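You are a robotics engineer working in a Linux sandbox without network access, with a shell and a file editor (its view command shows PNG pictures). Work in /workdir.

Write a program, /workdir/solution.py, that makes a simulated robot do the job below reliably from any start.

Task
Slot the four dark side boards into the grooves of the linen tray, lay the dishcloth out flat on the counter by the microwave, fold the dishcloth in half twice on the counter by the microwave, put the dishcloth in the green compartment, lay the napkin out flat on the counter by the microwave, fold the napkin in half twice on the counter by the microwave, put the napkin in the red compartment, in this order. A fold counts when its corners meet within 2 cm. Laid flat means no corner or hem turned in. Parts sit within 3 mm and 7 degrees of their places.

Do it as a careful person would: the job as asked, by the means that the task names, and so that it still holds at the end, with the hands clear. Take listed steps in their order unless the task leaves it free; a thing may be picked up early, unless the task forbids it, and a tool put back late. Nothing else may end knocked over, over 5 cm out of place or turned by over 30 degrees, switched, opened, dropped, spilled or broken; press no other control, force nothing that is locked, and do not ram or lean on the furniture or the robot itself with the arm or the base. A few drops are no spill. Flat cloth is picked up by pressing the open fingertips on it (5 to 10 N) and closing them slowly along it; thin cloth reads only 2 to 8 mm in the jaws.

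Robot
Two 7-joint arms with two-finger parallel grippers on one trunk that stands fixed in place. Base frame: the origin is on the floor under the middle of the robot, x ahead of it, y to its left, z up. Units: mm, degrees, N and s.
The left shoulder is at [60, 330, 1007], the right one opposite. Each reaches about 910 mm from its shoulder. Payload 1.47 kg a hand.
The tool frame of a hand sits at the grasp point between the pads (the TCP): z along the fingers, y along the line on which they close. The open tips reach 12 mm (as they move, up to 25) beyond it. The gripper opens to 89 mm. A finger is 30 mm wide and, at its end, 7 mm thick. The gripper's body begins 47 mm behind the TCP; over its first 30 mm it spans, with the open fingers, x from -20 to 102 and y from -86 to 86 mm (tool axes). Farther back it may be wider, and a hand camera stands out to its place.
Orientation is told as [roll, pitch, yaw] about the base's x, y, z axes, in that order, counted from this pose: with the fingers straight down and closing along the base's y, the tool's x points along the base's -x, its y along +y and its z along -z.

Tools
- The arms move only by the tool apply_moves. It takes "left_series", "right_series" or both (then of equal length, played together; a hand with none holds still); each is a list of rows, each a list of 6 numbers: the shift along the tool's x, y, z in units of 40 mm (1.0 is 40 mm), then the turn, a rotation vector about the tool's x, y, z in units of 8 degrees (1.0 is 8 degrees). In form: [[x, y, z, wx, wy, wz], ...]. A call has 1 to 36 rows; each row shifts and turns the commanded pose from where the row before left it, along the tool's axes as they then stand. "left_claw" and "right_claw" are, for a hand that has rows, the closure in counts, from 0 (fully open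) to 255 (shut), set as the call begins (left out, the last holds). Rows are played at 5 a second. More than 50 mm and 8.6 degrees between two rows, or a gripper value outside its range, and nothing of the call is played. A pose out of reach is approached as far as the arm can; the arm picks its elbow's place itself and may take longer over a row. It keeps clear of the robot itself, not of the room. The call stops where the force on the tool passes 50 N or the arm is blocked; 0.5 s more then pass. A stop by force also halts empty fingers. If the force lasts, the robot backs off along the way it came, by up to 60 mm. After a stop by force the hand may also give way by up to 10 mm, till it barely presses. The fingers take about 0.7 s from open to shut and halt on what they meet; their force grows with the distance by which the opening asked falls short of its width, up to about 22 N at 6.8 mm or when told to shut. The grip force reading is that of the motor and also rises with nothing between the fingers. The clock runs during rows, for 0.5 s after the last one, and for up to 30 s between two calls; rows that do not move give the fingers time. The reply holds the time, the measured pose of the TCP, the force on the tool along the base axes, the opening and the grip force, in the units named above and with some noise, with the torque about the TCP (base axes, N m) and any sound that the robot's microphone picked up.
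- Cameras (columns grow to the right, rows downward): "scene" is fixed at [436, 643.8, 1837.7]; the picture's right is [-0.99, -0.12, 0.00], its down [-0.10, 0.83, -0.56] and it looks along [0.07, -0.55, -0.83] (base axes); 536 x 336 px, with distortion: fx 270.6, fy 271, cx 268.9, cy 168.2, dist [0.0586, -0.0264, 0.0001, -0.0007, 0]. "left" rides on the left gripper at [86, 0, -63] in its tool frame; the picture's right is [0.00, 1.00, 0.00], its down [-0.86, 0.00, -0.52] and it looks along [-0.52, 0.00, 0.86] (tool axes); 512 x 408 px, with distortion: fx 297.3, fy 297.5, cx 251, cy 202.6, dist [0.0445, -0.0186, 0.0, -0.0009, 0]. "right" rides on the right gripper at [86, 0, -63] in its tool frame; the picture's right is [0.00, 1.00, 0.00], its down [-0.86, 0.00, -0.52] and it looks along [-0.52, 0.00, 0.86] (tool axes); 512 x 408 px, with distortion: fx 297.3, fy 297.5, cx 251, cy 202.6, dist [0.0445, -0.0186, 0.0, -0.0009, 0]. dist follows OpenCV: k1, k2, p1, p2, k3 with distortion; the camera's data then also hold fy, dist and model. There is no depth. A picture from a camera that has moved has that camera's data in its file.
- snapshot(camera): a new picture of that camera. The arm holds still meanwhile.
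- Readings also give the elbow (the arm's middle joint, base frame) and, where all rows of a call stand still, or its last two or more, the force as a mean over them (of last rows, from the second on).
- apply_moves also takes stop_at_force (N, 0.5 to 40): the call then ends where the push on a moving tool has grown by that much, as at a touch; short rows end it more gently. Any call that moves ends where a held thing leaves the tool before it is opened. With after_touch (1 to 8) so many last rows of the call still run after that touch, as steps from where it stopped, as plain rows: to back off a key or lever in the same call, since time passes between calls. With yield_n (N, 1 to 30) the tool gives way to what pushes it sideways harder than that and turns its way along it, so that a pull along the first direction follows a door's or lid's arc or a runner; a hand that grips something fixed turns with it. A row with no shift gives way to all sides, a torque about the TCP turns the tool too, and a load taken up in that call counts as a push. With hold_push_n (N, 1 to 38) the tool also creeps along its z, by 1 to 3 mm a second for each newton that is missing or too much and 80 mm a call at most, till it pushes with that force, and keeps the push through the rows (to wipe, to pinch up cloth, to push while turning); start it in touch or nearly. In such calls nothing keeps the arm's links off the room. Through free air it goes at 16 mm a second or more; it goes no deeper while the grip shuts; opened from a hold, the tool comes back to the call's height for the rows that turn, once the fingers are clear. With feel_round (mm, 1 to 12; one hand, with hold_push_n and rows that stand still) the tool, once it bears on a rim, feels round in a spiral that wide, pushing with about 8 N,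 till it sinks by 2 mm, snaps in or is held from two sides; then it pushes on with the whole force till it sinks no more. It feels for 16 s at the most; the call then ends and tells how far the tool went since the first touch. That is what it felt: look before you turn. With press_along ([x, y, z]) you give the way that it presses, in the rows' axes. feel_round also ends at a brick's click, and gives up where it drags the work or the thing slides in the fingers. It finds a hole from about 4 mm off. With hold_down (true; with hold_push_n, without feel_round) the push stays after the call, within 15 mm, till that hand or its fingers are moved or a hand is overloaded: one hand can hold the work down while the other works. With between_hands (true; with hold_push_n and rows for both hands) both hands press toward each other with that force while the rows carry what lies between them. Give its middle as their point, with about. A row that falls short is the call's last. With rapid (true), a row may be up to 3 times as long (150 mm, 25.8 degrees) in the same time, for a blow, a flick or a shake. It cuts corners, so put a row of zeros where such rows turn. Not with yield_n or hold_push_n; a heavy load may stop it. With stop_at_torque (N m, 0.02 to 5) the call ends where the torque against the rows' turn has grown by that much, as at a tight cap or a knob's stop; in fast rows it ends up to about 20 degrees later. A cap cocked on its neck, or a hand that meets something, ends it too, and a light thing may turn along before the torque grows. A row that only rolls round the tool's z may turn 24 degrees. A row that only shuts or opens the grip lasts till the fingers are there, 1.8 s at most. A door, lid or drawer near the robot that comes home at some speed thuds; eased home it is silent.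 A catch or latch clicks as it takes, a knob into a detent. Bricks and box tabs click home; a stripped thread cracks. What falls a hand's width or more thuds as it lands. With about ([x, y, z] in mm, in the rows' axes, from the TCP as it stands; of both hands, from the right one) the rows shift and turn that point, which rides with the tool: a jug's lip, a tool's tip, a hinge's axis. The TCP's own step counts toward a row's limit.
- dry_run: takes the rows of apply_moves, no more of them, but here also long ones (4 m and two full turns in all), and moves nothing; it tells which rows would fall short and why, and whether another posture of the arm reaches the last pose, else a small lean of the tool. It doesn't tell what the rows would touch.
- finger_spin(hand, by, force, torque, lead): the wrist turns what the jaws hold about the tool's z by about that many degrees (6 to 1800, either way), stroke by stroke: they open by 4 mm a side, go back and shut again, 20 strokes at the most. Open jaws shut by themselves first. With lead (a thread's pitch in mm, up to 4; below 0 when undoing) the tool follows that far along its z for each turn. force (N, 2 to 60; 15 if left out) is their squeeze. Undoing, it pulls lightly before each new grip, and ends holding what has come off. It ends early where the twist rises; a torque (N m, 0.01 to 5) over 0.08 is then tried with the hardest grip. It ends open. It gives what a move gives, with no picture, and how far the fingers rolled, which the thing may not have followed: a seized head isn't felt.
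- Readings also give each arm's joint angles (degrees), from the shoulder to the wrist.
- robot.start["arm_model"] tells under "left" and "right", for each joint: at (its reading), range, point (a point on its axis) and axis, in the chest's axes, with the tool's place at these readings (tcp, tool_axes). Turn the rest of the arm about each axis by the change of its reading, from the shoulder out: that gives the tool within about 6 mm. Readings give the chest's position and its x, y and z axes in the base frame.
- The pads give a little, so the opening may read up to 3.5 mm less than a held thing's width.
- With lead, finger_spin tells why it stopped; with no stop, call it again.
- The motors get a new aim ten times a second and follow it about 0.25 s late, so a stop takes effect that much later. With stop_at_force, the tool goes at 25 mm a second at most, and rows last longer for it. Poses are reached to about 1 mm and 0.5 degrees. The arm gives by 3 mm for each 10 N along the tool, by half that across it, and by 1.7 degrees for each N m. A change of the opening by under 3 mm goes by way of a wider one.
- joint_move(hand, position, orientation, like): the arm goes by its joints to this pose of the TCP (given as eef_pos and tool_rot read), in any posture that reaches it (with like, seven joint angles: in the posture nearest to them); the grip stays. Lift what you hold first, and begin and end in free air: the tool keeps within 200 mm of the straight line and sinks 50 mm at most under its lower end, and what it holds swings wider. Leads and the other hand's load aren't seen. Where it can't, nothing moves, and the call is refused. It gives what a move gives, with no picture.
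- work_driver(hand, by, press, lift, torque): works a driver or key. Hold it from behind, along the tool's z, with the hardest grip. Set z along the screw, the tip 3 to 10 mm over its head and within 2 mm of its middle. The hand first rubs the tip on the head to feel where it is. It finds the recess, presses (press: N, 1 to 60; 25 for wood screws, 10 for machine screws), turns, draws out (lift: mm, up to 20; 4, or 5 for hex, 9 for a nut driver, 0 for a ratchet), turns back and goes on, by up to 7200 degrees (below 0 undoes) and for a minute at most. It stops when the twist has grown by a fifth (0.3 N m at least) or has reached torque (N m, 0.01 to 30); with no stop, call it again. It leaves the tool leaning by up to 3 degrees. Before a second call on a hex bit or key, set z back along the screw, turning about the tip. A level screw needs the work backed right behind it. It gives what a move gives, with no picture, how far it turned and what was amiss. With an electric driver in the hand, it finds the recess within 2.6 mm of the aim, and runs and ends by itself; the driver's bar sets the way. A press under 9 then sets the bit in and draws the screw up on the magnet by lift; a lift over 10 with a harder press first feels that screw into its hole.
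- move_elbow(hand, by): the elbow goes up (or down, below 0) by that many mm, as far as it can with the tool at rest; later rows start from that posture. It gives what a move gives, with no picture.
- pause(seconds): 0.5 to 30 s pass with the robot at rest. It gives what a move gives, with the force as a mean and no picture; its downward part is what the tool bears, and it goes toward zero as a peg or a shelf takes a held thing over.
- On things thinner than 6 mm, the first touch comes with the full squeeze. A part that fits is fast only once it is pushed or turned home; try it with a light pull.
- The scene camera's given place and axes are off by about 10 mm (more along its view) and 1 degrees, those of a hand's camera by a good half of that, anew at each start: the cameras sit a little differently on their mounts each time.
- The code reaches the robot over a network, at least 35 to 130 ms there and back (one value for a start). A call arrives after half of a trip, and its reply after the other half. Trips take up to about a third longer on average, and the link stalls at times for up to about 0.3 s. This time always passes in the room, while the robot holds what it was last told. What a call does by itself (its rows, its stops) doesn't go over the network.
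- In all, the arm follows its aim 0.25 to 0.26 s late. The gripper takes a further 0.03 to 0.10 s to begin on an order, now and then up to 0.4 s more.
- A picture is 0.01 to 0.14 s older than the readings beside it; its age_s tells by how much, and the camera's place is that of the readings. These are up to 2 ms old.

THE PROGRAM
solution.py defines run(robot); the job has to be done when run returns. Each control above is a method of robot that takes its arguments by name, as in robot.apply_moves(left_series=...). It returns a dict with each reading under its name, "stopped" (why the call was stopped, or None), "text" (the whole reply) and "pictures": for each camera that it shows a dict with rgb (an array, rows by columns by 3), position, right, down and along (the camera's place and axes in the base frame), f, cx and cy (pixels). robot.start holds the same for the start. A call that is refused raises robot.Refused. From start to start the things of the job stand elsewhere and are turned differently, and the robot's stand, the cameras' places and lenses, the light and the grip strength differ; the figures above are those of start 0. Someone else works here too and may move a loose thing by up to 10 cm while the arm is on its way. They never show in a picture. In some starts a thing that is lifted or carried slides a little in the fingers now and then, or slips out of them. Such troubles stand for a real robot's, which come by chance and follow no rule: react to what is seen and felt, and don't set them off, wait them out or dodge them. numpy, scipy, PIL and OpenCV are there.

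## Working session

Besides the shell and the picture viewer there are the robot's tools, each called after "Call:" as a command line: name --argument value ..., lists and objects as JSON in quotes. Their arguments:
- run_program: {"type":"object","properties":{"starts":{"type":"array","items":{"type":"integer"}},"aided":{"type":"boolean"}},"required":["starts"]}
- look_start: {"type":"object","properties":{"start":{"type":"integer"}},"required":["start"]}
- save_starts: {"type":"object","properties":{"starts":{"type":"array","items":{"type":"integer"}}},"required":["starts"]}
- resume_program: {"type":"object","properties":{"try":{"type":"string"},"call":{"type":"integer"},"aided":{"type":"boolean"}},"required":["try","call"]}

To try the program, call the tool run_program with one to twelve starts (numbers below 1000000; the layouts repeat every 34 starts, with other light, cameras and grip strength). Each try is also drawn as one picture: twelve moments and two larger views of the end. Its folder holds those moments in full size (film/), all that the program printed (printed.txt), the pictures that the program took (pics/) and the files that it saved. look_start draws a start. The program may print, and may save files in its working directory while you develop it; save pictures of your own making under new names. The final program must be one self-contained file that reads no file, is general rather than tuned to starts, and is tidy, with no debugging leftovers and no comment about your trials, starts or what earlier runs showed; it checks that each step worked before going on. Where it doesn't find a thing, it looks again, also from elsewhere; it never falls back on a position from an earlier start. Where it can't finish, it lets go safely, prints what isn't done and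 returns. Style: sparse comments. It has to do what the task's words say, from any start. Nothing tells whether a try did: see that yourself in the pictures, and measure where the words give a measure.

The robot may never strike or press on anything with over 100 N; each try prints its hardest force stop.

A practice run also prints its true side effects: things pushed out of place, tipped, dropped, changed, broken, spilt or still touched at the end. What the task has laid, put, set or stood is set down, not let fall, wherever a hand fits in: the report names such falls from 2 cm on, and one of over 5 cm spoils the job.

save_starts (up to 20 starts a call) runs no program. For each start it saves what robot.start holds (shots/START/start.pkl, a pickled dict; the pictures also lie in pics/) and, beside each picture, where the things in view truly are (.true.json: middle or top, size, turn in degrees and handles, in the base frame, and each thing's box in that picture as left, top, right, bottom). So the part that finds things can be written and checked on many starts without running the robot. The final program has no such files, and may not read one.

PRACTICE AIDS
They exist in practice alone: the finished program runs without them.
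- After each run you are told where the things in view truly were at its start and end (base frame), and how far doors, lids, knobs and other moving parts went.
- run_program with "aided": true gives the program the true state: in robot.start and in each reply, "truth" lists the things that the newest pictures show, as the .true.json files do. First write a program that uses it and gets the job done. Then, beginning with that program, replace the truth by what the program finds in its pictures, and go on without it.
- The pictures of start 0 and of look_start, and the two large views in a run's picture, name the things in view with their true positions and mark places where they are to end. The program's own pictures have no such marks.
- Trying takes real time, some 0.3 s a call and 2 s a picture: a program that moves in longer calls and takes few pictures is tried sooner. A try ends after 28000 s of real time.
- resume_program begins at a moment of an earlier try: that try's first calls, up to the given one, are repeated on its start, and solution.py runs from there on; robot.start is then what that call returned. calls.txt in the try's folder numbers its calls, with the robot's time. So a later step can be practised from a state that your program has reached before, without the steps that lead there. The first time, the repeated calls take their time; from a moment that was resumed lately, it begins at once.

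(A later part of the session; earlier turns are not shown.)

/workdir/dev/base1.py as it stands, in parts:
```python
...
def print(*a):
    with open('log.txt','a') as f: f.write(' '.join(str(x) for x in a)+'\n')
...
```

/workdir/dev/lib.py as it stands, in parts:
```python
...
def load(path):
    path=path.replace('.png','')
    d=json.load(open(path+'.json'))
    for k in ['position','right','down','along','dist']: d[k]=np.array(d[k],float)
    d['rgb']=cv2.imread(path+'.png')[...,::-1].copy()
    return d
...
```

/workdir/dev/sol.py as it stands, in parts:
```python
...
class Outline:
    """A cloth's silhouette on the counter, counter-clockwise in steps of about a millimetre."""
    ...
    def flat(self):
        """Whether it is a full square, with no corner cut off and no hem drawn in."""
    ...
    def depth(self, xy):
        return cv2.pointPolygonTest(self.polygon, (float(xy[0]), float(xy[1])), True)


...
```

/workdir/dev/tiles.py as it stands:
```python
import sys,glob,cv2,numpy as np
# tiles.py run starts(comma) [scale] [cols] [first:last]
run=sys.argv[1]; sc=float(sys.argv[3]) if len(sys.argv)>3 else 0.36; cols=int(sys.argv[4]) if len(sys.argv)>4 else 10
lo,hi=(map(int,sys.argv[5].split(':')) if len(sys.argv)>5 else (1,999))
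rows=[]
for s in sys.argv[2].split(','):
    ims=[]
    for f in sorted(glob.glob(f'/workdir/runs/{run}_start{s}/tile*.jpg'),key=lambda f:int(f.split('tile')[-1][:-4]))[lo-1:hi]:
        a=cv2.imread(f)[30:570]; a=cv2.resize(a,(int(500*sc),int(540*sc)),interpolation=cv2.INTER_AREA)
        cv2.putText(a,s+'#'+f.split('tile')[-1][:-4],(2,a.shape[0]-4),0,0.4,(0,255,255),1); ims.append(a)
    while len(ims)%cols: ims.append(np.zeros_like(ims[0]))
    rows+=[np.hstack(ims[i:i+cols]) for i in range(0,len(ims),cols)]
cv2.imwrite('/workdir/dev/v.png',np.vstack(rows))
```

Call:
run_program --starts '[0,1,3,5,14,22,33,9]' --aided true

```text
start 0: the program ran to its end; ended at 384 s after 269 calls; force stops 0; side effects: none; picture: runs/036_start0/film.png
truly, at the start (base frame, mm): side board middle [509.0, -393.0, 942.0], turned -4.0 degrees; side board middle [506.0, -427.0, 942.0], turned -4.0 degrees; side board middle [504.0, -461.0, 942.0], turned -4.0 degrees; side board middle [501.0, -495.0, 942.0], turned -4.0 degrees; dishcloth middle [631.0, 150.0, 929.0], its own corners [[591.0, 243.0, 929.0], [699.0, 179.0, 911.0], [693.0, 146.0, 920.0], [516.0, 171.0, 911.0]], 26% lying open; counter by the microwave top [630.0, 250.0, 910.0], turned -90.0 degrees; green compartment top [502.0, -242.0, 926.0], turned -90.0 degrees; napkin middle [775.0, 393.0, 933.0], its own corners [[786.0, 369.0, 911.0], [751.0, 288.0, 913.0], [796.0, 324.0, 911.0], [776.0, 477.0, 911.0]], 20% lying open; red compartment top [502.0, -48.0, 926.0], turned -90.0 degrees; linen tray middle [505.0, -145.0, 933.0], turned -90.0 degrees; slotted rack middle [505.0, -444.0, 918.0], turned -94.0 degrees
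truly, at the end (base frame, mm): side board middle [598.0, -243.0, 942.0], turned 90.0 degrees; side board middle [599.0, -47.0, 942.0], turned 90.0 degrees; side board middle [503.0, 49.0, 942.0], turned -1.0 degrees; side board middle [501.0, -339.0, 942.0], turned -1.0 degrees; dishcloth middle [475.0, 313.0, 915.0], its own corners [[484.0, 141.0, 911.0], [352.0, 369.0, 896.0], [377.0, 429.0, 911.0], [637.0, 345.0, 911.0]], 67% lying open; counter by the microwave top [630.0, 250.0, 910.0], turned -90.0 degrees; green compartment top [501.0, -242.0, 926.0], turned -90.0 degrees; napkin middle [775.0, 393.0, 933.0], its own corners [[786.0, 369.0, 911.0], [751.0, 288.0, 913.0], [797.0, 324.0, 911.0], [776.0, 477.0, 911.0]], 20% lying open; red compartment top [502.0, -48.0, 926.0], turned -90.0 degrees; slotted rack middle [505.0, -443.0, 918.0], turned -95.0 degrees; cheddar strip middle [457.0, -572.0, 920.0], turned -2.0 degrees; linen tray middle [504.0, -145.0, 933.0], turned -90.0 degrees; cheddar strip middle [553.0, -572.0, 920.0], turned 2.0 degrees; bread slice middle [712.0, -269.0, 928.0]; ham strip middle [457.0, -644.0, 921.0], turned -2.0 degrees; ham strip middle [553.0, -644.0, 921.0], turned 2.0 degrees
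truly, parts that move: left cabinet drawer slides from 0 (shut) to 475 (open) mm: 0 at the start, 0 to 0 on the way, 0 at the end; microwave power dial turns from 0 (shut) to 180 (open) degrees: 180 at the start, 180 to 180 on the way, 180 at the end; microwave timer dial turns from 0 (shut) to 300 (open) degrees: 0 at the start, 0 to 0 on the way, 0 at the end; microwave door turns from 0 (shut) to 100 (open) degrees: 0 at the start, 0 to 0 on the way, 0 at the end; microwave turntable turns from 0 (shut) to 90 (open) degrees: 0 at the start, 0 to 0 on the way, 0 at the end

start 1: the program ran to its end; ended at 407 s after 265 calls; force stops 0; side effects: none; picture: runs/036_start1/film.png
truly, at the start (base frame, mm): side board middle [502.0, -380.0, 942.0], turned -3.0 degrees; side board middle [500.0, -414.0, 942.0], turned -3.0 degrees; side board middle [498.0, -448.0, 942.0], turned -3.0 degrees; side board middle [496.0, -482.0, 942.0], turned -3.0 degrees; dishcloth middle [631.0, 150.0, 929.0], its own corners [[591.0, 243.0, 929.0], [698.0, 179.0, 911.0], [693.0, 146.0, 920.0], [516.0, 171.0, 911.0]], 26% lying open; counter by the microwave top [630.0, 250.0, 910.0], turned -90.0 degrees; green compartment top [502.0, -242.0, 926.0], turned -90.0 degrees; napkin middle [775.0, 393.0, 933.0], its own corners [[786.0, 369.0, 911.0], [751.0, 288.0, 913.0], [796.0, 324.0, 911.0], [776.0, 477.0, 911.0]], 20% lying open; red compartment top [502.0, -48.0, 926.0], turned -90.0 degrees; linen tray middle [505.0, -145.0, 933.0], turned -90.0 degrees; slotted rack middle [499.0, -431.0, 918.0], turned -93.0 degrees
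truly, at the end (base frame, mm): side board middle [598.0, -243.0, 942.0], turned 90.0 degrees; side board middle [598.0, -47.0, 942.0], turned 90.0 degrees; side board middle [501.0, 49.0, 942.0], turned 0.0 degrees; side board middle [501.0, -340.0, 942.0], turned 0.0 degrees; dishcloth middle [539.0, 222.0, 915.0], its own corners [[470.0, 397.0, 911.0], [699.0, 239.0, 912.0], [657.0, 121.0, 911.0], [382.0, 129.0, 911.0]], 74% lying open; counter by the microwave top [630.0, 250.0, 910.0], turned -90.0 degrees; green compartment top [501.0, -242.0, 926.0], turned -90.0 degrees; napkin middle [775.0, 393.0, 933.0], its own corners [[786.0, 369.0, 911.0], [751.0, 288.0, 913.0], [796.0, 324.0, 911.0], [776.0, 477.0, 911.0]], 20% lying open; red compartment top [501.0, -48.0, 926.0], turned -90.0 degrees; microwave power dial middle [890.0, 66.0, 1105.0], turned to 180.0 degrees (shut 0.0, open 180.0); microwave timer dial middle [890.0, 66.0, 1008.0], turned to 0.0 degrees (shut 0.0, open 300.0); bread slice middle [710.0, -113.0, 928.0]; left cabinet drawer middle [592.0, 205.0, 778.0], slid to 0.0 (shut 0.0, open 475.0); microwave door middle [918.0, 296.0, 1052.0], turned to 0.0 degrees (shut 0.0, open 100.0); linen tray middle [504.0, -145.0, 933.0], turned -90.0 degrees; ham slice middle [821.0, -111.0, 923.0]
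truly, parts that move: left cabinet drawer slides from 0 (shut) to 475 (open) mm: 0 at the start, 0 to 0 on the way, 0 at the end; microwave power dial turns from 0 (shut) to 180 (open) degrees: 180 at the start, 180 to 180 on the way, 180 at the end; middle cabinet drawer slides from 0 (shut) to 475 (open) mm: 0 at the start, 0 to 0 on the way, 0 at the end; microwave timer dial turns from 0 (shut) to 300 (open) degrees: 0 at the start, 0 to 0 on the way, 0 at the end; microwave door turns from 0 (shut) to 100 (open) degrees: 0 at the start, 0 to 0 on the way, 0 at the end

start 3: the program ran to its end; ended at 312 s after 243 calls; force stops 0; side effects: none; picture: runs/036_start3/film.png
truly, at the start (base frame, mm): side board middle [530.0, -336.0, 942.0], turned 5.0 degrees; side board middle [533.0, -370.0, 942.0], turned 5.0 degrees; side board middle [536.0, -404.0, 942.0], turned 5.0 degrees; side board middle [539.0, -438.0, 942.0], turned 5.0 degrees; dishcloth middle [681.0, 200.0, 929.0], its own corners [[641.0, 293.0, 929.0], [749.0, 229.0, 911.0], [743.0, 196.0, 920.0], [566.0, 221.0, 911.0]], 26% lying open; counter by the microwave top [680.0, 300.0, 910.0], turned -90.0 degrees; green compartment top [552.0, -192.0, 926.0], turned -90.0 degrees; napkin middle [825.0, 443.0, 933.0], its own corners [[836.0, 419.0, 911.0], [801.0, 338.0, 913.0], [846.0, 374.0, 911.0], [826.0, 527.0, 911.0]], 20% lying open; red compartment top [552.0, 2.0, 926.0], turned -90.0 degrees; linen tray middle [555.0, -95.0, 933.0], turned -90.0 degrees; slotted rack middle [535.0, -387.0, 918.0], turned -85.0 degrees
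truly, at the end (base frame, mm): side board middle [648.0, 5.0, 942.0], turned 90.0 degrees; side board middle [552.0, 101.0, 942.0], turned 0.0 degrees; side board middle [552.0, -288.0, 942.0], turned 0.0 degrees; dishcloth middle [597.0, 305.0, 916.0], its own corners [[711.0, 344.0, 911.0], [718.0, 161.0, 911.0], [602.0, 296.0, 912.0], [465.0, 455.0, 911.0]], 69% lying open; counter by the microwave top [680.0, 300.0, 910.0], turned -90.0 degrees; green compartment top [551.0, -191.0, 926.0], turned -90.0 degrees; napkin middle [825.0, 443.0, 933.0], its own corners [[836.0, 419.0, 911.0], [801.0, 338.0, 913.0], [846.0, 374.0, 911.0], [826.0, 527.0, 911.0]], 20% lying open; red compartment top [551.0, 3.0, 926.0], turned -90.0 degrees; microwave power dial middle [940.0, 116.0, 1105.0], turned to 180.0 degrees (shut 0.0, open 180.0); microwave timer dial middle [940.0, 116.0, 1008.0], turned to 0.0 degrees (shut 0.0, open 300.0); slotted rack middle [535.0, -390.0, 918.0], turned -85.0 degrees; bread slice middle [760.0, -63.0, 928.0]; cheddar strip middle [507.0, -522.0, 920.0], turned -2.0 degrees; microwave door middle [968.0, 346.0, 1052.0], turned to 0.0 degrees (shut 0.0, open 100.0); cheddar strip middle [603.0, -522.0, 920.0], turned 2.0 degrees; ham slice middle [871.0, -61.0, 923.0]
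truly, parts that move: microwave power dial turns from 0 (shut) to 180 (open) degrees: 180 at the start, 180 to 180 on the way, 180 at the end; microwave timer dial turns from 0 (shut) to 300 (open) degrees: 0 at the start, 0 to 0 on the way, 0 at the end; microwave door turns from 0 (shut) to 100 (open) degrees: 0 at the start, 0 to 0 on the way, 0 at the end

start 5: the program ran to its end; ended at 380 s after 259 calls; force stops 0; side effects: none; picture: runs/036_start5/film.png
truly, at the start (base frame, mm): side board middle [451.0, -331.0, 942.0], turned 4.0 degrees; side board middle [454.0, -365.0, 942.0], turned 4.0 degrees; side board middle [456.0, -399.0, 942.0], turned 4.0 degrees; side board middle [458.0, -432.0, 942.0], turned 4.0 degrees; dishcloth middle [581.0, 200.0, 929.0], its own corners [[541.0, 293.0, 929.0], [648.0, 229.0, 911.0], [643.0, 196.0, 920.0], [466.0, 221.0, 911.0]], 26% lying open; counter by the microwave top [580.0, 300.0, 910.0], turned -90.0 degrees; green compartment top [452.0, -192.0, 926.0], turned -90.0 degrees; napkin middle [725.0, 443.0, 933.0], its own corners [[736.0, 419.0, 911.0], [701.0, 338.0, 913.0], [746.0, 374.0, 911.0], [726.0, 527.0, 911.0]], 20% lying open; red compartment top [452.0, 2.0, 926.0], turned -90.0 degrees; linen tray middle [455.0, -95.0, 933.0], turned -90.0 degrees; slotted rack middle [455.0, -382.0, 918.0], turned -86.0 degrees; bread slice middle [662.0, -219.0, 928.0]; bread slice middle [660.0, -63.0, 928.0]
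truly, at the end (base frame, mm): side board middle [549.0, -194.0, 942.0], turned 90.0 degrees; side board middle [550.0, 3.0, 942.0], turned 90.0 degrees; side board middle [453.0, 98.0, 942.0], turned 0.0 degrees; side board middle [453.0, -290.0, 942.0], turned 0.0 degrees; dishcloth middle [488.0, 275.0, 916.0], its own corners [[424.0, 444.0, 911.0], [645.0, 282.0, 911.0], [605.0, 177.0, 911.0], [338.0, 181.0, 911.0]], 69% lying open; counter by the microwave top [580.0, 300.0, 910.0], turned -90.0 degrees; green compartment top [452.0, -192.0, 926.0], turned -90.0 degrees; napkin middle [725.0, 443.0, 933.0], its own corners [[736.0, 419.0, 911.0], [701.0, 338.0, 913.0], [746.0, 374.0, 911.0], [726.0, 527.0, 911.0]], 20% lying open; red compartment top [452.0, 2.0, 926.0], turned -90.0 degrees; microwave power dial middle [840.0, 117.0, 1105.0], turned to 180.0 degrees (shut 0.0, open 180.0); microwave timer dial middle [840.0, 117.0, 1008.0], turned to 0.0 degrees (shut 0.0, open 300.0); bread slice middle [660.0, -63.0, 928.0]; microwave door middle [868.0, 346.0, 1052.0], turned to 0.0 degrees (shut 0.0, open 100.0); linen tray middle [455.0, -95.0, 933.0], turned -90.0 degrees; ham slice middle [771.0, -61.0, 923.0]; plastic board middle [720.0, -140.0, 915.0], turned -90.0 degrees
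truly, parts that move: left cabinet drawer slides from 0 (shut) to 475 (open) mm: 0 at the start, 0 to 0 on the way, 0 at the end; microwave door turns from 0 (shut) to 100 (open) degrees: 0 at the start, 0 to 0 on the way, 0 at the end; microwave timer dial turns from 0 (shut) to 300 (open) degrees: 0 at the start, 0 to 0 on the way, 0 at the end; microwave power dial turns from 0 (shut) to 180 (open) degrees: 180 at the start, 180 to 180 on the way, 180 at the end

start 14: the program ran to its end; ended at 385 s after 264 calls; force stops 0; side effects: none; picture: runs/036_start14/film.png
truly, at the start (base frame, mm): side board middle [454.0, -439.0, 942.0], turned 5.0 degrees; side board middle [457.0, -473.0, 942.0], turned 5.0 degrees; side board middle [460.0, -507.0, 942.0], turned 5.0 degrees; side board middle [463.0, -540.0, 942.0], turned 5.0 degrees; dishcloth middle [581.0, 100.0, 929.0], its own corners [[541.0, 193.0, 929.0], [648.0, 129.0, 911.0], [643.0, 96.0, 920.0], [466.0, 121.0, 911.0]], 26% lying open; counter by the microwave top [580.0, 200.0, 910.0], turned -90.0 degrees; green compartment top [452.0, -292.0, 926.0], turned -90.0 degrees; napkin middle [725.0, 343.0, 933.0], its own corners [[736.0, 319.0, 911.0], [701.0, 238.0, 913.0], [746.0, 274.0, 911.0], [726.0, 427.0, 911.0]], 20% lying open; red compartment top [452.0, -98.0, 926.0], turned -90.0 degrees; linen tray middle [455.0, -195.0, 933.0], turned -90.0 degrees; slotted rack middle [458.0, -490.0, 918.0], turned -85.0 degrees; bread slice middle [660.0, -163.0, 928.0]; bread slice middle [662.0, -319.0, 928.0]
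truly, at the end (base frame, mm): side board middle [548.0, -293.0, 942.0], turned 90.0 degrees; side board middle [549.0, -97.0, 942.0], turned 90.0 degrees; side board middle [452.0, -2.0, 942.0], turned 0.0 degrees; side board middle [451.0, -389.0, 942.0], turned 0.0 degrees; dishcloth middle [495.0, 226.0, 912.0], its own corners [[396.0, 361.0, 926.0], [615.0, 365.0, 911.0], [637.0, 97.0, 911.0], [374.0, 87.0, 920.0]], 88% lying open; counter by the microwave top [580.0, 200.0, 910.0], turned -90.0 degrees; green compartment top [451.0, -292.0, 926.0], turned -90.0 degrees; napkin middle [725.0, 343.0, 933.0], its own corners [[736.0, 319.0, 911.0], [701.0, 238.0, 913.0], [746.0, 274.0, 911.0], [726.0, 427.0, 911.0]], 20% lying open; red compartment top [452.0, -98.0, 926.0], turned -90.0 degrees; microwave door middle [868.0, 246.0, 1052.0], turned to 0.0 degrees (shut 0.0, open 100.0); slotted rack middle [458.0, -490.0, 918.0], turned -85.0 degrees; linen tray middle [454.0, -195.0, 933.0], turned -90.0 degrees; bread slice middle [662.0, -319.0, 928.0]; left cabinet drawer middle [542.0, 155.0, 778.0], slid to 0.0 (shut 0.0, open 475.0); cheddar strip middle [503.0, -622.0, 920.0], turned 2.0 degrees; cheddar strip middle [407.0, -622.0, 920.0], turned -2.0 degrees
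truly, parts that move: microwave power dial turns from 0 (shut) to 180 (open) degrees: 180 at the start, 180 to 180 on the way, 180 at the end; microwave door turns from 0 (shut) to 100 (open) degrees: 0 at the start, 0 to 0 on the way, 0 at the end; middle cabinet drawer slides from 0 (shut) to 475 (open) mm: 0 at the start, 0 to 0 on the way, 0 at the end; microwave timer dial turns from 0 (shut) to 300 (open) degrees: 0 at the start, 0 to 0 on the way, 0 at the end; left cabinet drawer slides from 0 (shut) to 475 (open) mm: 0 at the start, 0 to 0 on the way, 0 at the end

start 22: the program ran to its end; ended at 402 s after 271 calls; force stops 0; side effects: none; picture: runs/036_start22/film.png
truly, at the start (base frame, mm): side board middle [503.0, -395.0, 942.0], turned -1.0 degrees; side board middle [502.0, -429.0, 942.0], turned -1.0 degrees; side board middle [501.0, -463.0, 942.0], turned -1.0 degrees; side board middle [500.0, -497.0, 942.0], turned -1.0 degrees; dishcloth middle [631.0, 150.0, 929.0], its own corners [[591.0, 243.0, 929.0], [699.0, 179.0, 911.0], [693.0, 146.0, 920.0], [516.0, 171.0, 911.0]], 26% lying open; counter by the microwave top [630.0, 250.0, 910.0], turned -90.0 degrees; green compartment top [502.0, -242.0, 926.0], turned -90.0 degrees; napkin middle [775.0, 393.0, 933.0], its own corners [[786.0, 369.0, 911.0], [751.0, 288.0, 913.0], [796.0, 324.0, 911.0], [776.0, 477.0, 911.0]], 20% lying open; red compartment top [502.0, -48.0, 926.0], turned -90.0 degrees; linen tray middle [505.0, -145.0, 933.0], turned -90.0 degrees; slotted rack middle [501.0, -446.0, 918.0], turned -91.0 degrees; bread slice middle [712.0, -269.0, 928.0]; cheddar strip middle [457.0, -572.0, 920.0], turned -2.0 degrees; bread slice middle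 [710.0, -113.0, 928.0]; cheddar strip middle [553.0, -572.0, 920.0], turned 2.0 degrees; middle cabinet drawer middle [592.0, -365.0, 778.0], slid to 0.0 (shut 0.0, open 475.0)
truly, at the end (base frame, mm): side board middle [599.0, -243.0, 942.0], turned 90.0 degrees; side board middle [600.0, -47.0, 942.0], turned 90.0 degrees; side board middle [504.0, -360.0, 929.0], turned -4.0 degrees; side board middle [504.0, -341.0, 959.0], turned 0.0 degrees; dishcloth middle [536.0, 288.0, 914.0], its own corners [[413.0, 135.0, 911.0], [418.0, 407.0, 911.0], [660.0, 393.0, 913.0], [646.0, 194.0, 911.0]], 87% lying open; counter by the microwave top [630.0, 250.0, 910.0], turned -90.0 degrees; green compartment top [502.0, -242.0, 926.0], turned -90.0 degrees; napkin middle [775.0, 393.0, 933.0], its own corners [[786.0, 369.0, 911.0], [751.0, 288.0, 913.0], [796.0, 324.0, 911.0], [776.0, 477.0, 911.0]], 20% lying open; red compartment top [503.0, -48.0, 926.0], turned -90.0 degrees; slotted rack middle [502.0, -449.0, 918.0], turned -90.0 degrees; microwave door middle [918.0, 296.0, 1052.0], turned to 0.0 degrees (shut 0.0, open 100.0); cheddar strip middle [457.0, -572.0, 920.0], turned -2.0 degrees; linen tray middle [506.0, -145.0, 933.0], turned -90.0 degrees; cheddar strip middle [553.0, -572.0, 920.0], turned 2.0 degrees; bread slice middle [712.0, -269.0, 928.0]; ham strip middle [457.0, -644.0, 921.0], turned -2.0 degrees
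truly, parts that move: middle cabinet drawer slides from 0 (shut) to 475 (open) mm: 0 at the start, 0 to 0 on the way, 0 at the end; microwave power dial turns from 0 (shut) to 180 (open) degrees: 180 at the start, 180 to 180 on the way, 180 at the end; microwave timer dial turns from 0 (shut) to 300 (open) degrees: 0 at the start, 0 to 0 on the way, 0 at the end; microwave door turns from 0 (shut) to 100 (open) degrees: 0 at the start, 0 to 0 on the way, 0 at the end

start 33: the program ran to its end; ended at 385 s after 274 calls; force stops 0; side effects: none; picture: runs/036_start33/film.png
truly, at the start (base frame, mm): side board middle [516.0, -280.0, 942.0], turned 2.0 degrees; side board middle [517.0, -314.0, 942.0], turned 2.0 degrees; side board middle [518.0, -348.0, 942.0], turned 2.0 degrees; side board middle [520.0, -382.0, 942.0], turned 2.0 degrees; dishcloth middle [631.0, 250.0, 929.0], its own corners [[591.0, 343.0, 929.0], [698.0, 279.0, 911.0], [693.0, 246.0, 920.0], [516.0, 271.0, 911.0]], 26% lying open; counter by the microwave top [630.0, 350.0, 910.0], turned -90.0 degrees; green compartment top [502.0, -142.0, 926.0], turned -90.0 degrees; napkin middle [775.0, 493.0, 933.0], its own corners [[786.0, 469.0, 911.0], [751.0, 388.0, 913.0], [796.0, 424.0, 911.0], [776.0, 577.0, 911.0]], 20% lying open; red compartment top [502.0, 52.0, 926.0], turned -90.0 degrees; linen tray middle [505.0, -45.0, 933.0], turned -90.0 degrees
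truly, at the end (base frame, mm): side board middle [597.0, -143.0, 942.0], turned 90.0 degrees; side board middle [598.0, 51.0, 942.0], turned 90.0 degrees; side board middle [501.0, 149.0, 942.0], turned 0.0 degrees; side board middle [501.0, -239.0, 942.0], turned 0.0 degrees; dishcloth middle [581.0, 362.0, 915.0], its own corners [[667.0, 527.0, 916.0], [690.0, 261.0, 911.0], [587.0, 195.0, 911.0], [419.0, 417.0, 924.0]], 72% lying open; counter by the microwave top [630.0, 350.0, 910.0], turned -90.0 degrees; green compartment top [501.0, -143.0, 926.0], turned -90.0 degrees; napkin middle [775.0, 493.0, 933.0], its own corners [[786.0, 469.0, 911.0], [751.0, 388.0, 913.0], [796.0, 424.0, 911.0], [776.0, 577.0, 911.0]], 20% lying open; red compartment top [501.0, 51.0, 926.0], turned -90.0 degrees; slotted rack middle [517.0, -331.0, 918.0], turned -87.0 degrees; cheddar strip middle [457.0, -472.0, 920.0], turned -2.0 degrees; microwave door middle [918.0, 396.0, 1052.0], turned to 0.0 degrees (shut 0.0, open 100.0); cheddar strip middle [553.0, -472.0, 920.0], turned 2.0 degrees; ham strip middle [457.0, -544.0, 921.0], turned -2.0 degrees; ham strip middle [553.0, -544.0, 921.0], turned 2.0 degrees; filling tray middle [505.0, -580.0, 914.0], turned -90.0 degrees
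truly, parts that move: left cabinet drawer slides from 0 (shut) to 475 (open) mm: 0 at the start, 0 to 0 on the way, 0 at the end; microwave power dial turns from 0 (shut) to 180 (open) degrees: 180 at the start, 180 to 180 on the way, 180 at the end; microwave timer dial turns from 0 (shut) to 300 (open) degrees: 0 at the start, 0 to 0 on the way, 0 at the end; microwave door turns from 0 (shut) to 100 (open) degrees: 0 at the start, 0 to 0 on the way, 0 at the end

start 9: the program ran to its end; ended at 308 s after 243 calls; force stops 0; side effects: none; picture: runs/036_start9/film.png
truly, at the start (base frame, mm): side board middle [516.0, -386.0, 942.0], turned 3.0 degrees; side board middle [517.0, -420.0, 942.0], turned 3.0 degrees; side board middle [519.0, -454.0, 942.0], turned 3.0 degrees; side board middle [521.0, -488.0, 942.0], turned 3.0 degrees; dishcloth middle [631.0, 150.0, 929.0], its own corners [[591.0, 243.0, 929.0], [699.0, 179.0, 911.0], [693.0, 146.0, 920.0], [516.0, 171.0, 911.0]], 26% lying open; counter by the microwave top [630.0, 250.0, 910.0], turned -90.0 degrees; green compartment top [502.0, -242.0, 926.0], turned -90.0 degrees; napkin middle [775.0, 393.0, 933.0], its own corners [[786.0, 369.0, 911.0], [751.0, 288.0, 913.0], [796.0, 324.0, 911.0], [776.0, 477.0, 911.0]], 20% lying open; red compartment top [502.0, -48.0, 926.0], turned -90.0 degrees; linen tray middle [505.0, -145.0, 933.0], turned -90.0 degrees; slotted rack middle [518.0, -437.0, 918.0], turned -87.0 degrees; bread slice middle [710.0, -113.0, 928.0]
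truly, at the end (base frame, mm): side board middle [598.0, -244.0, 942.0], turned 90.0 degrees; side board middle [599.0, -47.0, 942.0], turned 90.0 degrees; side board middle [503.0, 47.0, 942.0], turned 0.0 degrees; side board middle [502.0, -340.0, 942.0], turned 0.0 degrees; dishcloth middle [520.0, 283.0, 916.0], its own corners [[632.0, 327.0, 911.0], [649.0, 142.0, 911.0], [520.0, 275.0, 912.0], [388.0, 424.0, 911.0]], 69% lying open; counter by the microwave top [630.0, 250.0, 910.0], turned -90.0 degrees; green compartment top [501.0, -243.0, 926.0], turned -90.0 degrees; napkin middle [775.0, 393.0, 933.0], its own corners [[786.0, 369.0, 911.0], [751.0, 288.0, 913.0], [796.0, 324.0, 911.0], [776.0, 477.0, 911.0]], 20% lying open; red compartment top [502.0, -49.0, 926.0], turned -90.0 degrees; slotted rack middle [518.0, -436.0, 918.0], turned -87.0 degrees; cheddar strip middle [457.0, -572.0, 920.0], turned -2.0 degrees; linen tray middle [505.0, -146.0, 933.0], turned -90.0 degrees; cheddar strip middle [553.0, -572.0, 920.0], turned 2.0 degrees; bread slice middle [712.0, -269.0, 928.0]; ham strip middle [457.0, -644.0, 921.0], turned -2.0 degrees; ham strip middle [553.0, -644.0, 921.0], turned 2.0 degrees
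truly, parts that move: left cabinet drawer slides from 0 (shut) to 475 (open) mm: 0 at the start, 0 to 0 on the way, 0 at the end; microwave power dial turns from 0 (shut) to 180 (open) degrees: 180 at the start, 180 to 180 on the way, 180 at the end; microwave timer dial turns from 0 (shut) to 300 (open) degrees: 0 at the start, 0 to 0 on the way, 0 at the end; microwave door turns from 0 (shut) to 100 (open) degrees: 0 at the start, 0 to 0 on the way, 0 at the end
```

```bash
cd /workdir; for s in 0 1 3 5 14 22 33 9; do echo "== $s"; grep -E "MISHAP|STOP|SHORT|FAIL|Failure:|Error|BOARDS" runs/036_start$s/log.txt | cut -c1-70 | sort | uniq -c | head -6; done; python3 dev/tiles.py 036 0,1,3,14,22,33 0.33 11
```

```text
== 0
      1 <run_path>.Failure: it could not be laid flat and folded
      1 BOARDS r t 135.20 rt 257 [453.3, -144.7, 1098.6, -180.7, 20.1, -0.3] F
== 1
      1 <run_path>.Failure: it could not be laid flat and folded
      1 BOARDS r t 143.50 rt 272 [456.8, -143.5, 1096.9, -180.0, 20.0, -0.2] F
      1 SHORT [479.0, 438.0, 960.0, 167.0, 0.0, 0.0] l t 229.70 rt 559 [479.9,
      1 SHORT [652.0, 381.0, 949.0, 180.0, 0.0, 0.0] l t 222.90 rt 548 [651.1,
== 3
      1 <run_path>.Failure: it could not be laid flat and folded
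      1 BOARDS r t 141.20 rt 289 [506.4, -93.6, 1097.2, -179.7, 20.1, -0.1] F 
== 5
      1 <run_path>.Failure: it could not be laid flat and folded
      1 BOARDS r t 129.20 rt 265 [406.2, -96.0, 1097.8, -179.6, 20.3, 0.3] F [
== 14
      1 <run_path>.Failure: it could not be laid flat and folded
      1 BOARDS r t 132.90 rt 272 [404.1, -194.2, 1097.6, -180.0, 20.1, -0.2] F
== 22
      1 <run_path>.Failure: it could not be laid flat and folded
      1 BOARDS r t 140.30 rt 281 [508.4, -340.5, 1068.9, -180.0, 22.5, 0.1] F 
      1 FAIL boards slot
      1 STOP 95.80 stopped in row 8 (right hand): the held thing left the tool
== 33
      1 <run_path>.Failure: it could not be laid flat and folded
      1 BOARDS r t 153.50 rt 307 [458.8, -42.5, 1100.1, -179.9, 19.8, 0.0] F [
== 9
      1 <run_path>.Failure: it could not be laid flat and folded
      1 BOARDS r t 135.20 rt 282 [453.4, -145.7, 1097.4, -180.1, 20.2, -0.1] F
```

View /workdir/dev/v.png

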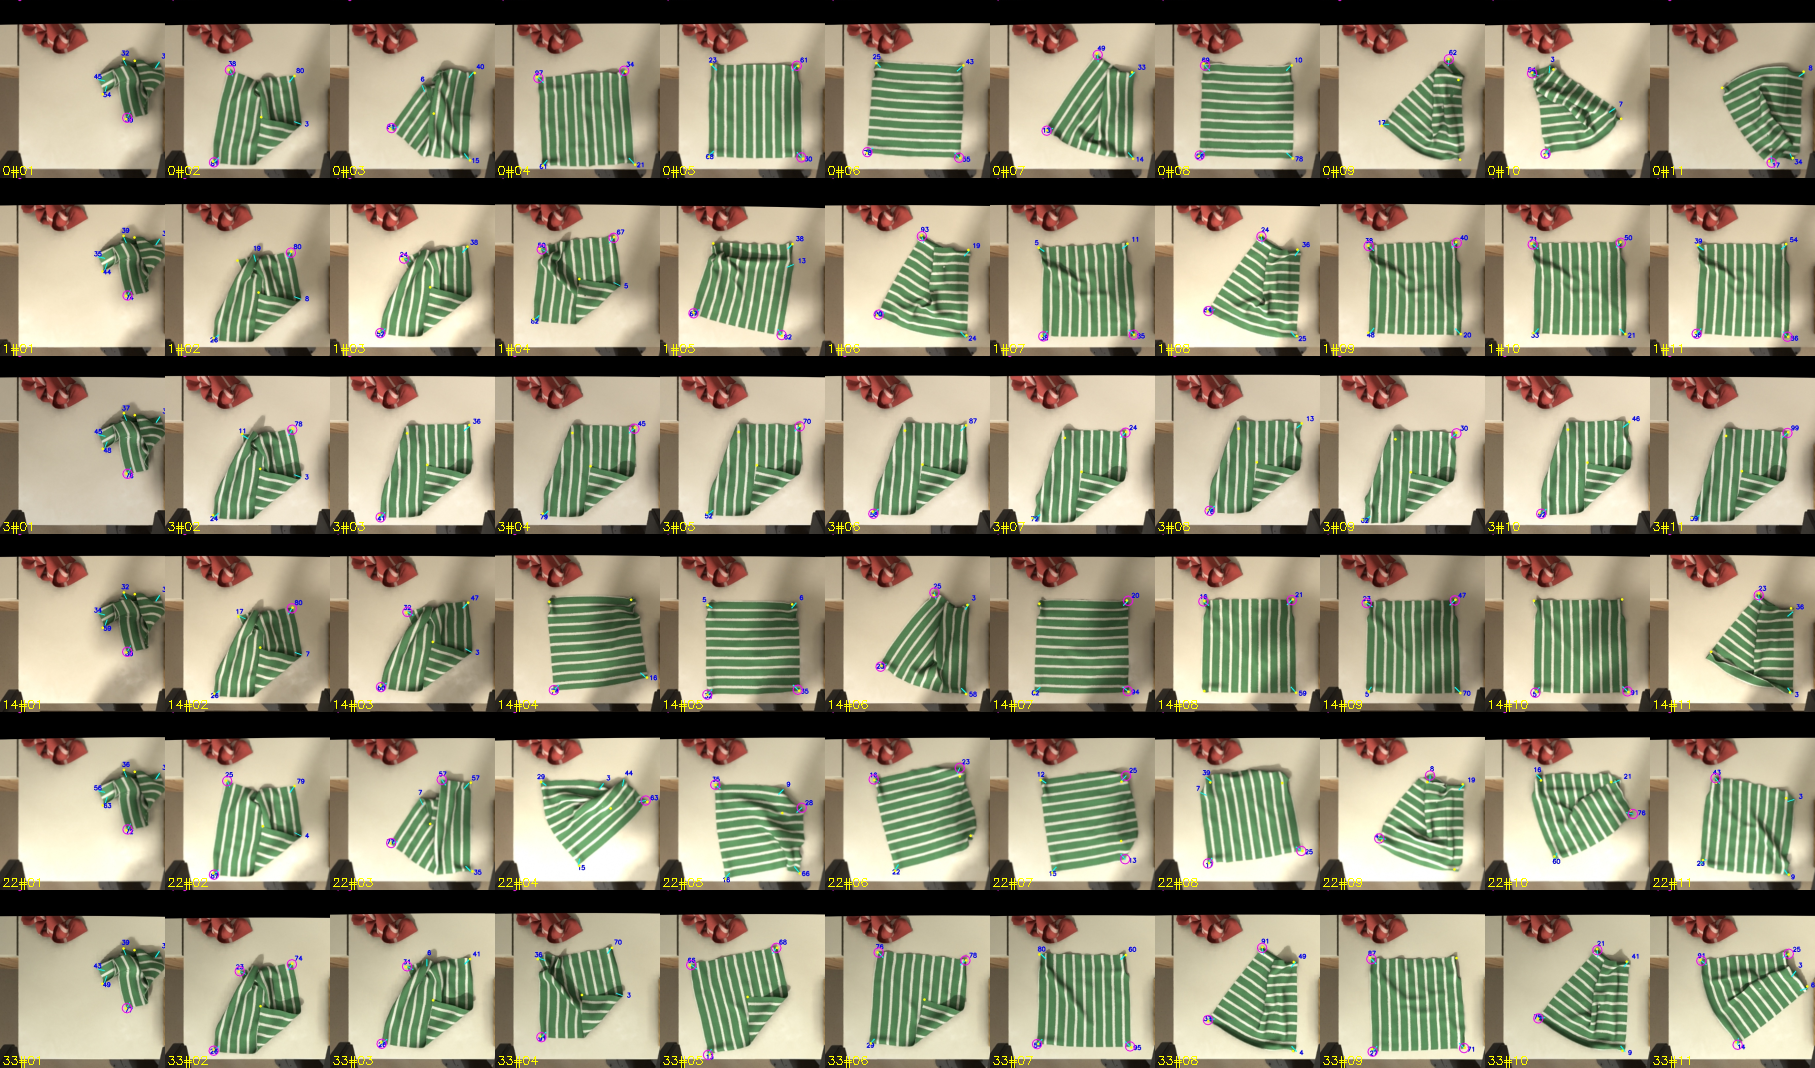

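```bash
cd /workdir && cat > /tmp/t.py <<'E'
import sys,glob,pickle,os; sys.path.insert(0,'/workdir/dev'); os.chdir('/tmp')
import sol; from sol import *
out=[]; sol.log=lambda *a: out.append(' '.join(str(np.round(x,0).astype(int).tolist()) if not isinstance(x,str) else x for x in a))
for f in sorted(glob.glob('/workdir/runs/03[56]*/k*.pkl')):
    k=pickle.load(open(f,'rb'))
    if k['kind']!='see' or not k['truth']: continue
    o=Outline(k['extra'],True)
    if o.area<66000: continue
    o.flat(); t=k['truth']; c=np.array(t['own_corners']); s=np.linalg.norm(c-np.roll(c,1,0),axis=1)
    print(f.split('start')[1].split('/')[0]+'#%d'%k['tile'],round(o.area/1e3),out[-1][8:],'| T',t['lies_open'],s.astype(int).tolist(),(c[:,2]-910).astype(int).tolist(),[round(o.depth(p)) for p in c],int(t['top_z']-910))
E
python3 /tmp/t.py; cat dev/crop.py | head -20
```

```text
3#3 75 [276, 281, 276, 261] [274, 273] dent 8 blunt 3 | T 0.97 [286, 280, 266, 280] [1, 7, 1, 4] [-5, -2, -4, -2] 14
0#4 73 [262, 274, 276, 260] [264, 271] dent 4 blunt 5 | T 0.96 [283, 280, 269, 268] [1, 4, 1, 1] [-9, -3, -6, -4] 13
0#5 75 [274, 276, 275, 254] [266, 273] dent 3 blunt 3 | T 0.99 [281, 285, 280, 263] [1, 1, 1, 1] [-9, -6, -3, -5] 14
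0#6 75 [272, 276, 272, 254] [271, 266] dent 3 blunt 7 | T 0.97 [264, 281, 283, 274] [1, 1, 1, 1] [-8, -5, -6, -3] 16
0#8 74 [270, 276, 274, 258] [270, 269] dent 4 blunt 4 | T 0.98 [267, 282, 285, 281] [1, 2, 1, 2] [-6, -5, -6, -8] 12
1#7 73 [265, 272, 277, 262] [265, 272] dent 12 blunt 4 | T 0.94 [268, 269, 276, 279] [11, 1, 1, 1] [-4, -2, -2, -5] 18
1#9 73 [260, 272, 276, 262] [266, 269] dent 12 blunt 3 | T 0.93 [264, 266, 279, 280] [1, 2, 1, 1] [-4, -2, -3, -5] 18
1#10 74 [266, 271, 277, 263] [266, 273] dent 10 blunt 4 | T 0.94 [271, 269, 279, 279] [5, 1, 1, 1] [-6, -2, -3, -4] 15
1#11 74 [262, 273, 280, 263] [268, 271] dent 12 blunt 4 | T 0.95 [266, 268, 281, 280] [6, 1, 1, 1] [-5, -2, -3, -4] 17
14#4 72 [274, 281, 236, 256] [259, 264] dent 12 blunt 7 | T 0.93 [248, 241, 285, 271] [21, 1, 1, 2] [5, -4, -5, 1] 21
14#5 75 [273, 274, 256, 262] [267, 266] dent 3 blunt 7 | T 0.95 [256, 263, 278, 272] [22, 1, 1, 1] [3, -4, -4, -1] 22
14#7 75 [273, 280, 271, 264] [275, 269] dent 4 blunt 5 | T 0.98 [265, 277, 285, 269] [14, 5, 1, 1] [-2, -3, -5, 2] 15
14#8 76 [268, 276, 278, 265] [270, 273] dent 6 blunt 6 | T 0.97 [273, 268, 283, 278] [15, 5, 1, 1] [-2, -3, -5, -1] 15
14#9 75 [262, 278, 278, 263] [268, 273] dent 13 blunt 7 | T 0.96 [271, 271, 283, 278] [4, 3, 1, 1] [-6, -3, -5, -1] 15
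14#10 75 [274, 275, 277, 262] [266, 277] dent 12 blunt 6 | T 0.96 [276, 267, 281, 279] [15, 2, 1, 1] [-2, -4, -5, -2] 15
22#6 70 [278, 229, 237, 261] [257, 244] dent 4 blunt 10 | T 0.9 [252, 282, 259, 183] [2, 2, 1, 1] [-5, -2, 12, 2] 26
22#7 71 [278, 221, 250, 253] [256, 244] dent 4 blunt 8 | T 0.91 [230, 283, 245, 180] [2, 2, 13, 12] [-5, -3, 15, 34] 22
22#8 70 [255, 280, 239, 233] [249, 253] dent 1 blunt 14 | T 0.89 [214, 285, 245, 218] [2, 1, 14, 5] [-6, -2, 12, 16] 22
22#11 68 [263, 266, 239, 233] [241, 258] dent 9 blunt 16 | T 0.87 [232, 263, 238, 217] [1, 1, 1, 1] [-1, 6, 3, 12] 20
33#6 66 [275, 295, 151, 262] [270, 216] dent 1 blunt 13 | T 0.84 [276, 269, 173, 210] [4, 2, 3, 12] [-4, -2, 89, 0] 33
33#7 74 [270, 279, 278, 252] [266, 273] dent 13 blunt 3 | T 0.94 [272, 262, 280, 281] [1, 1, 1, 13] [-6, -3, -5, 0] 14
33#9 74 [275, 273, 275, 254] [266, 272] dent 12 blunt 4 | T 0.96 [276, 262, 273, 280] [4, 1, 1, 13] [-7, -2, -4, -1] 16
5#5 75 [269, 276, 273, 260] [273, 266] dent 5 blunt 5 | T 0.96 [269, 279, 285, 276] [1, 1, 2, 1] [-7, -4, -5, -6] 14
5#9 74 [264, 265, 269, 269] [263, 271] dent 7 blunt 9 | T 0.95 [269, 275, 277, 277] [1, 1, 4, 1] [-7, -6, -5, -6] 13
5#11 74 [274, 272, 266, 255] [264, 269] dent 16 blunt 8 | T 0.96 [280, 258, 273, 282] [1, 1, 3, 1] [-4, -6, -4, -6] 15
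import sys,cv2,numpy as np
# crop.py run cols scale start#tile ...
run=sys.argv[1]; cols=int(sys.argv[2]); sc=float(sys.argv[3]); ims=[]
for k in sys.argv[4:]:
    s,n=k.split('#'); a=cv2.imread(f'/workdir/runs/{run}_start{s}/tile{int(n):02d}.jpg')[190:560,95:465]
    a=cv2.resize(a,None,fx=sc,fy=sc,interpolation=cv2.INTER_CUBIC); cv2.putText(a,k,(2,14),0,0.5,(0,0,0),1); ims.append(a)
while len(ims)%cols: ims.append(np.zeros_like(ims[0]))
cv2.imwrite('/workdir/dev/v.png',np.vstack([np.hstack(ims[i:i+cols]) for i in range(0,len(ims),cols)]))
```

```bash
cd /workdir && python3 dev/crop.py 036 4 1.15 1#2 3#2 33#2 14#5 9#3 22#3 0#9 22#7; grep -E "^  do" runs/036_start22/log.txt | head -4
```

```text
  do drag 0.44 [[517.0, 168.0], -1.0, 1.0]
  do spread 0.26 [[665.0, 366.0], [381.0, 406.0], 1.0]
  do spread 0.92 [[477.0, 369.0], [669.0, 216.0], -1.0]
  do drag 0.39 [[605.0, 98.0], -1.0, -1.0]
```

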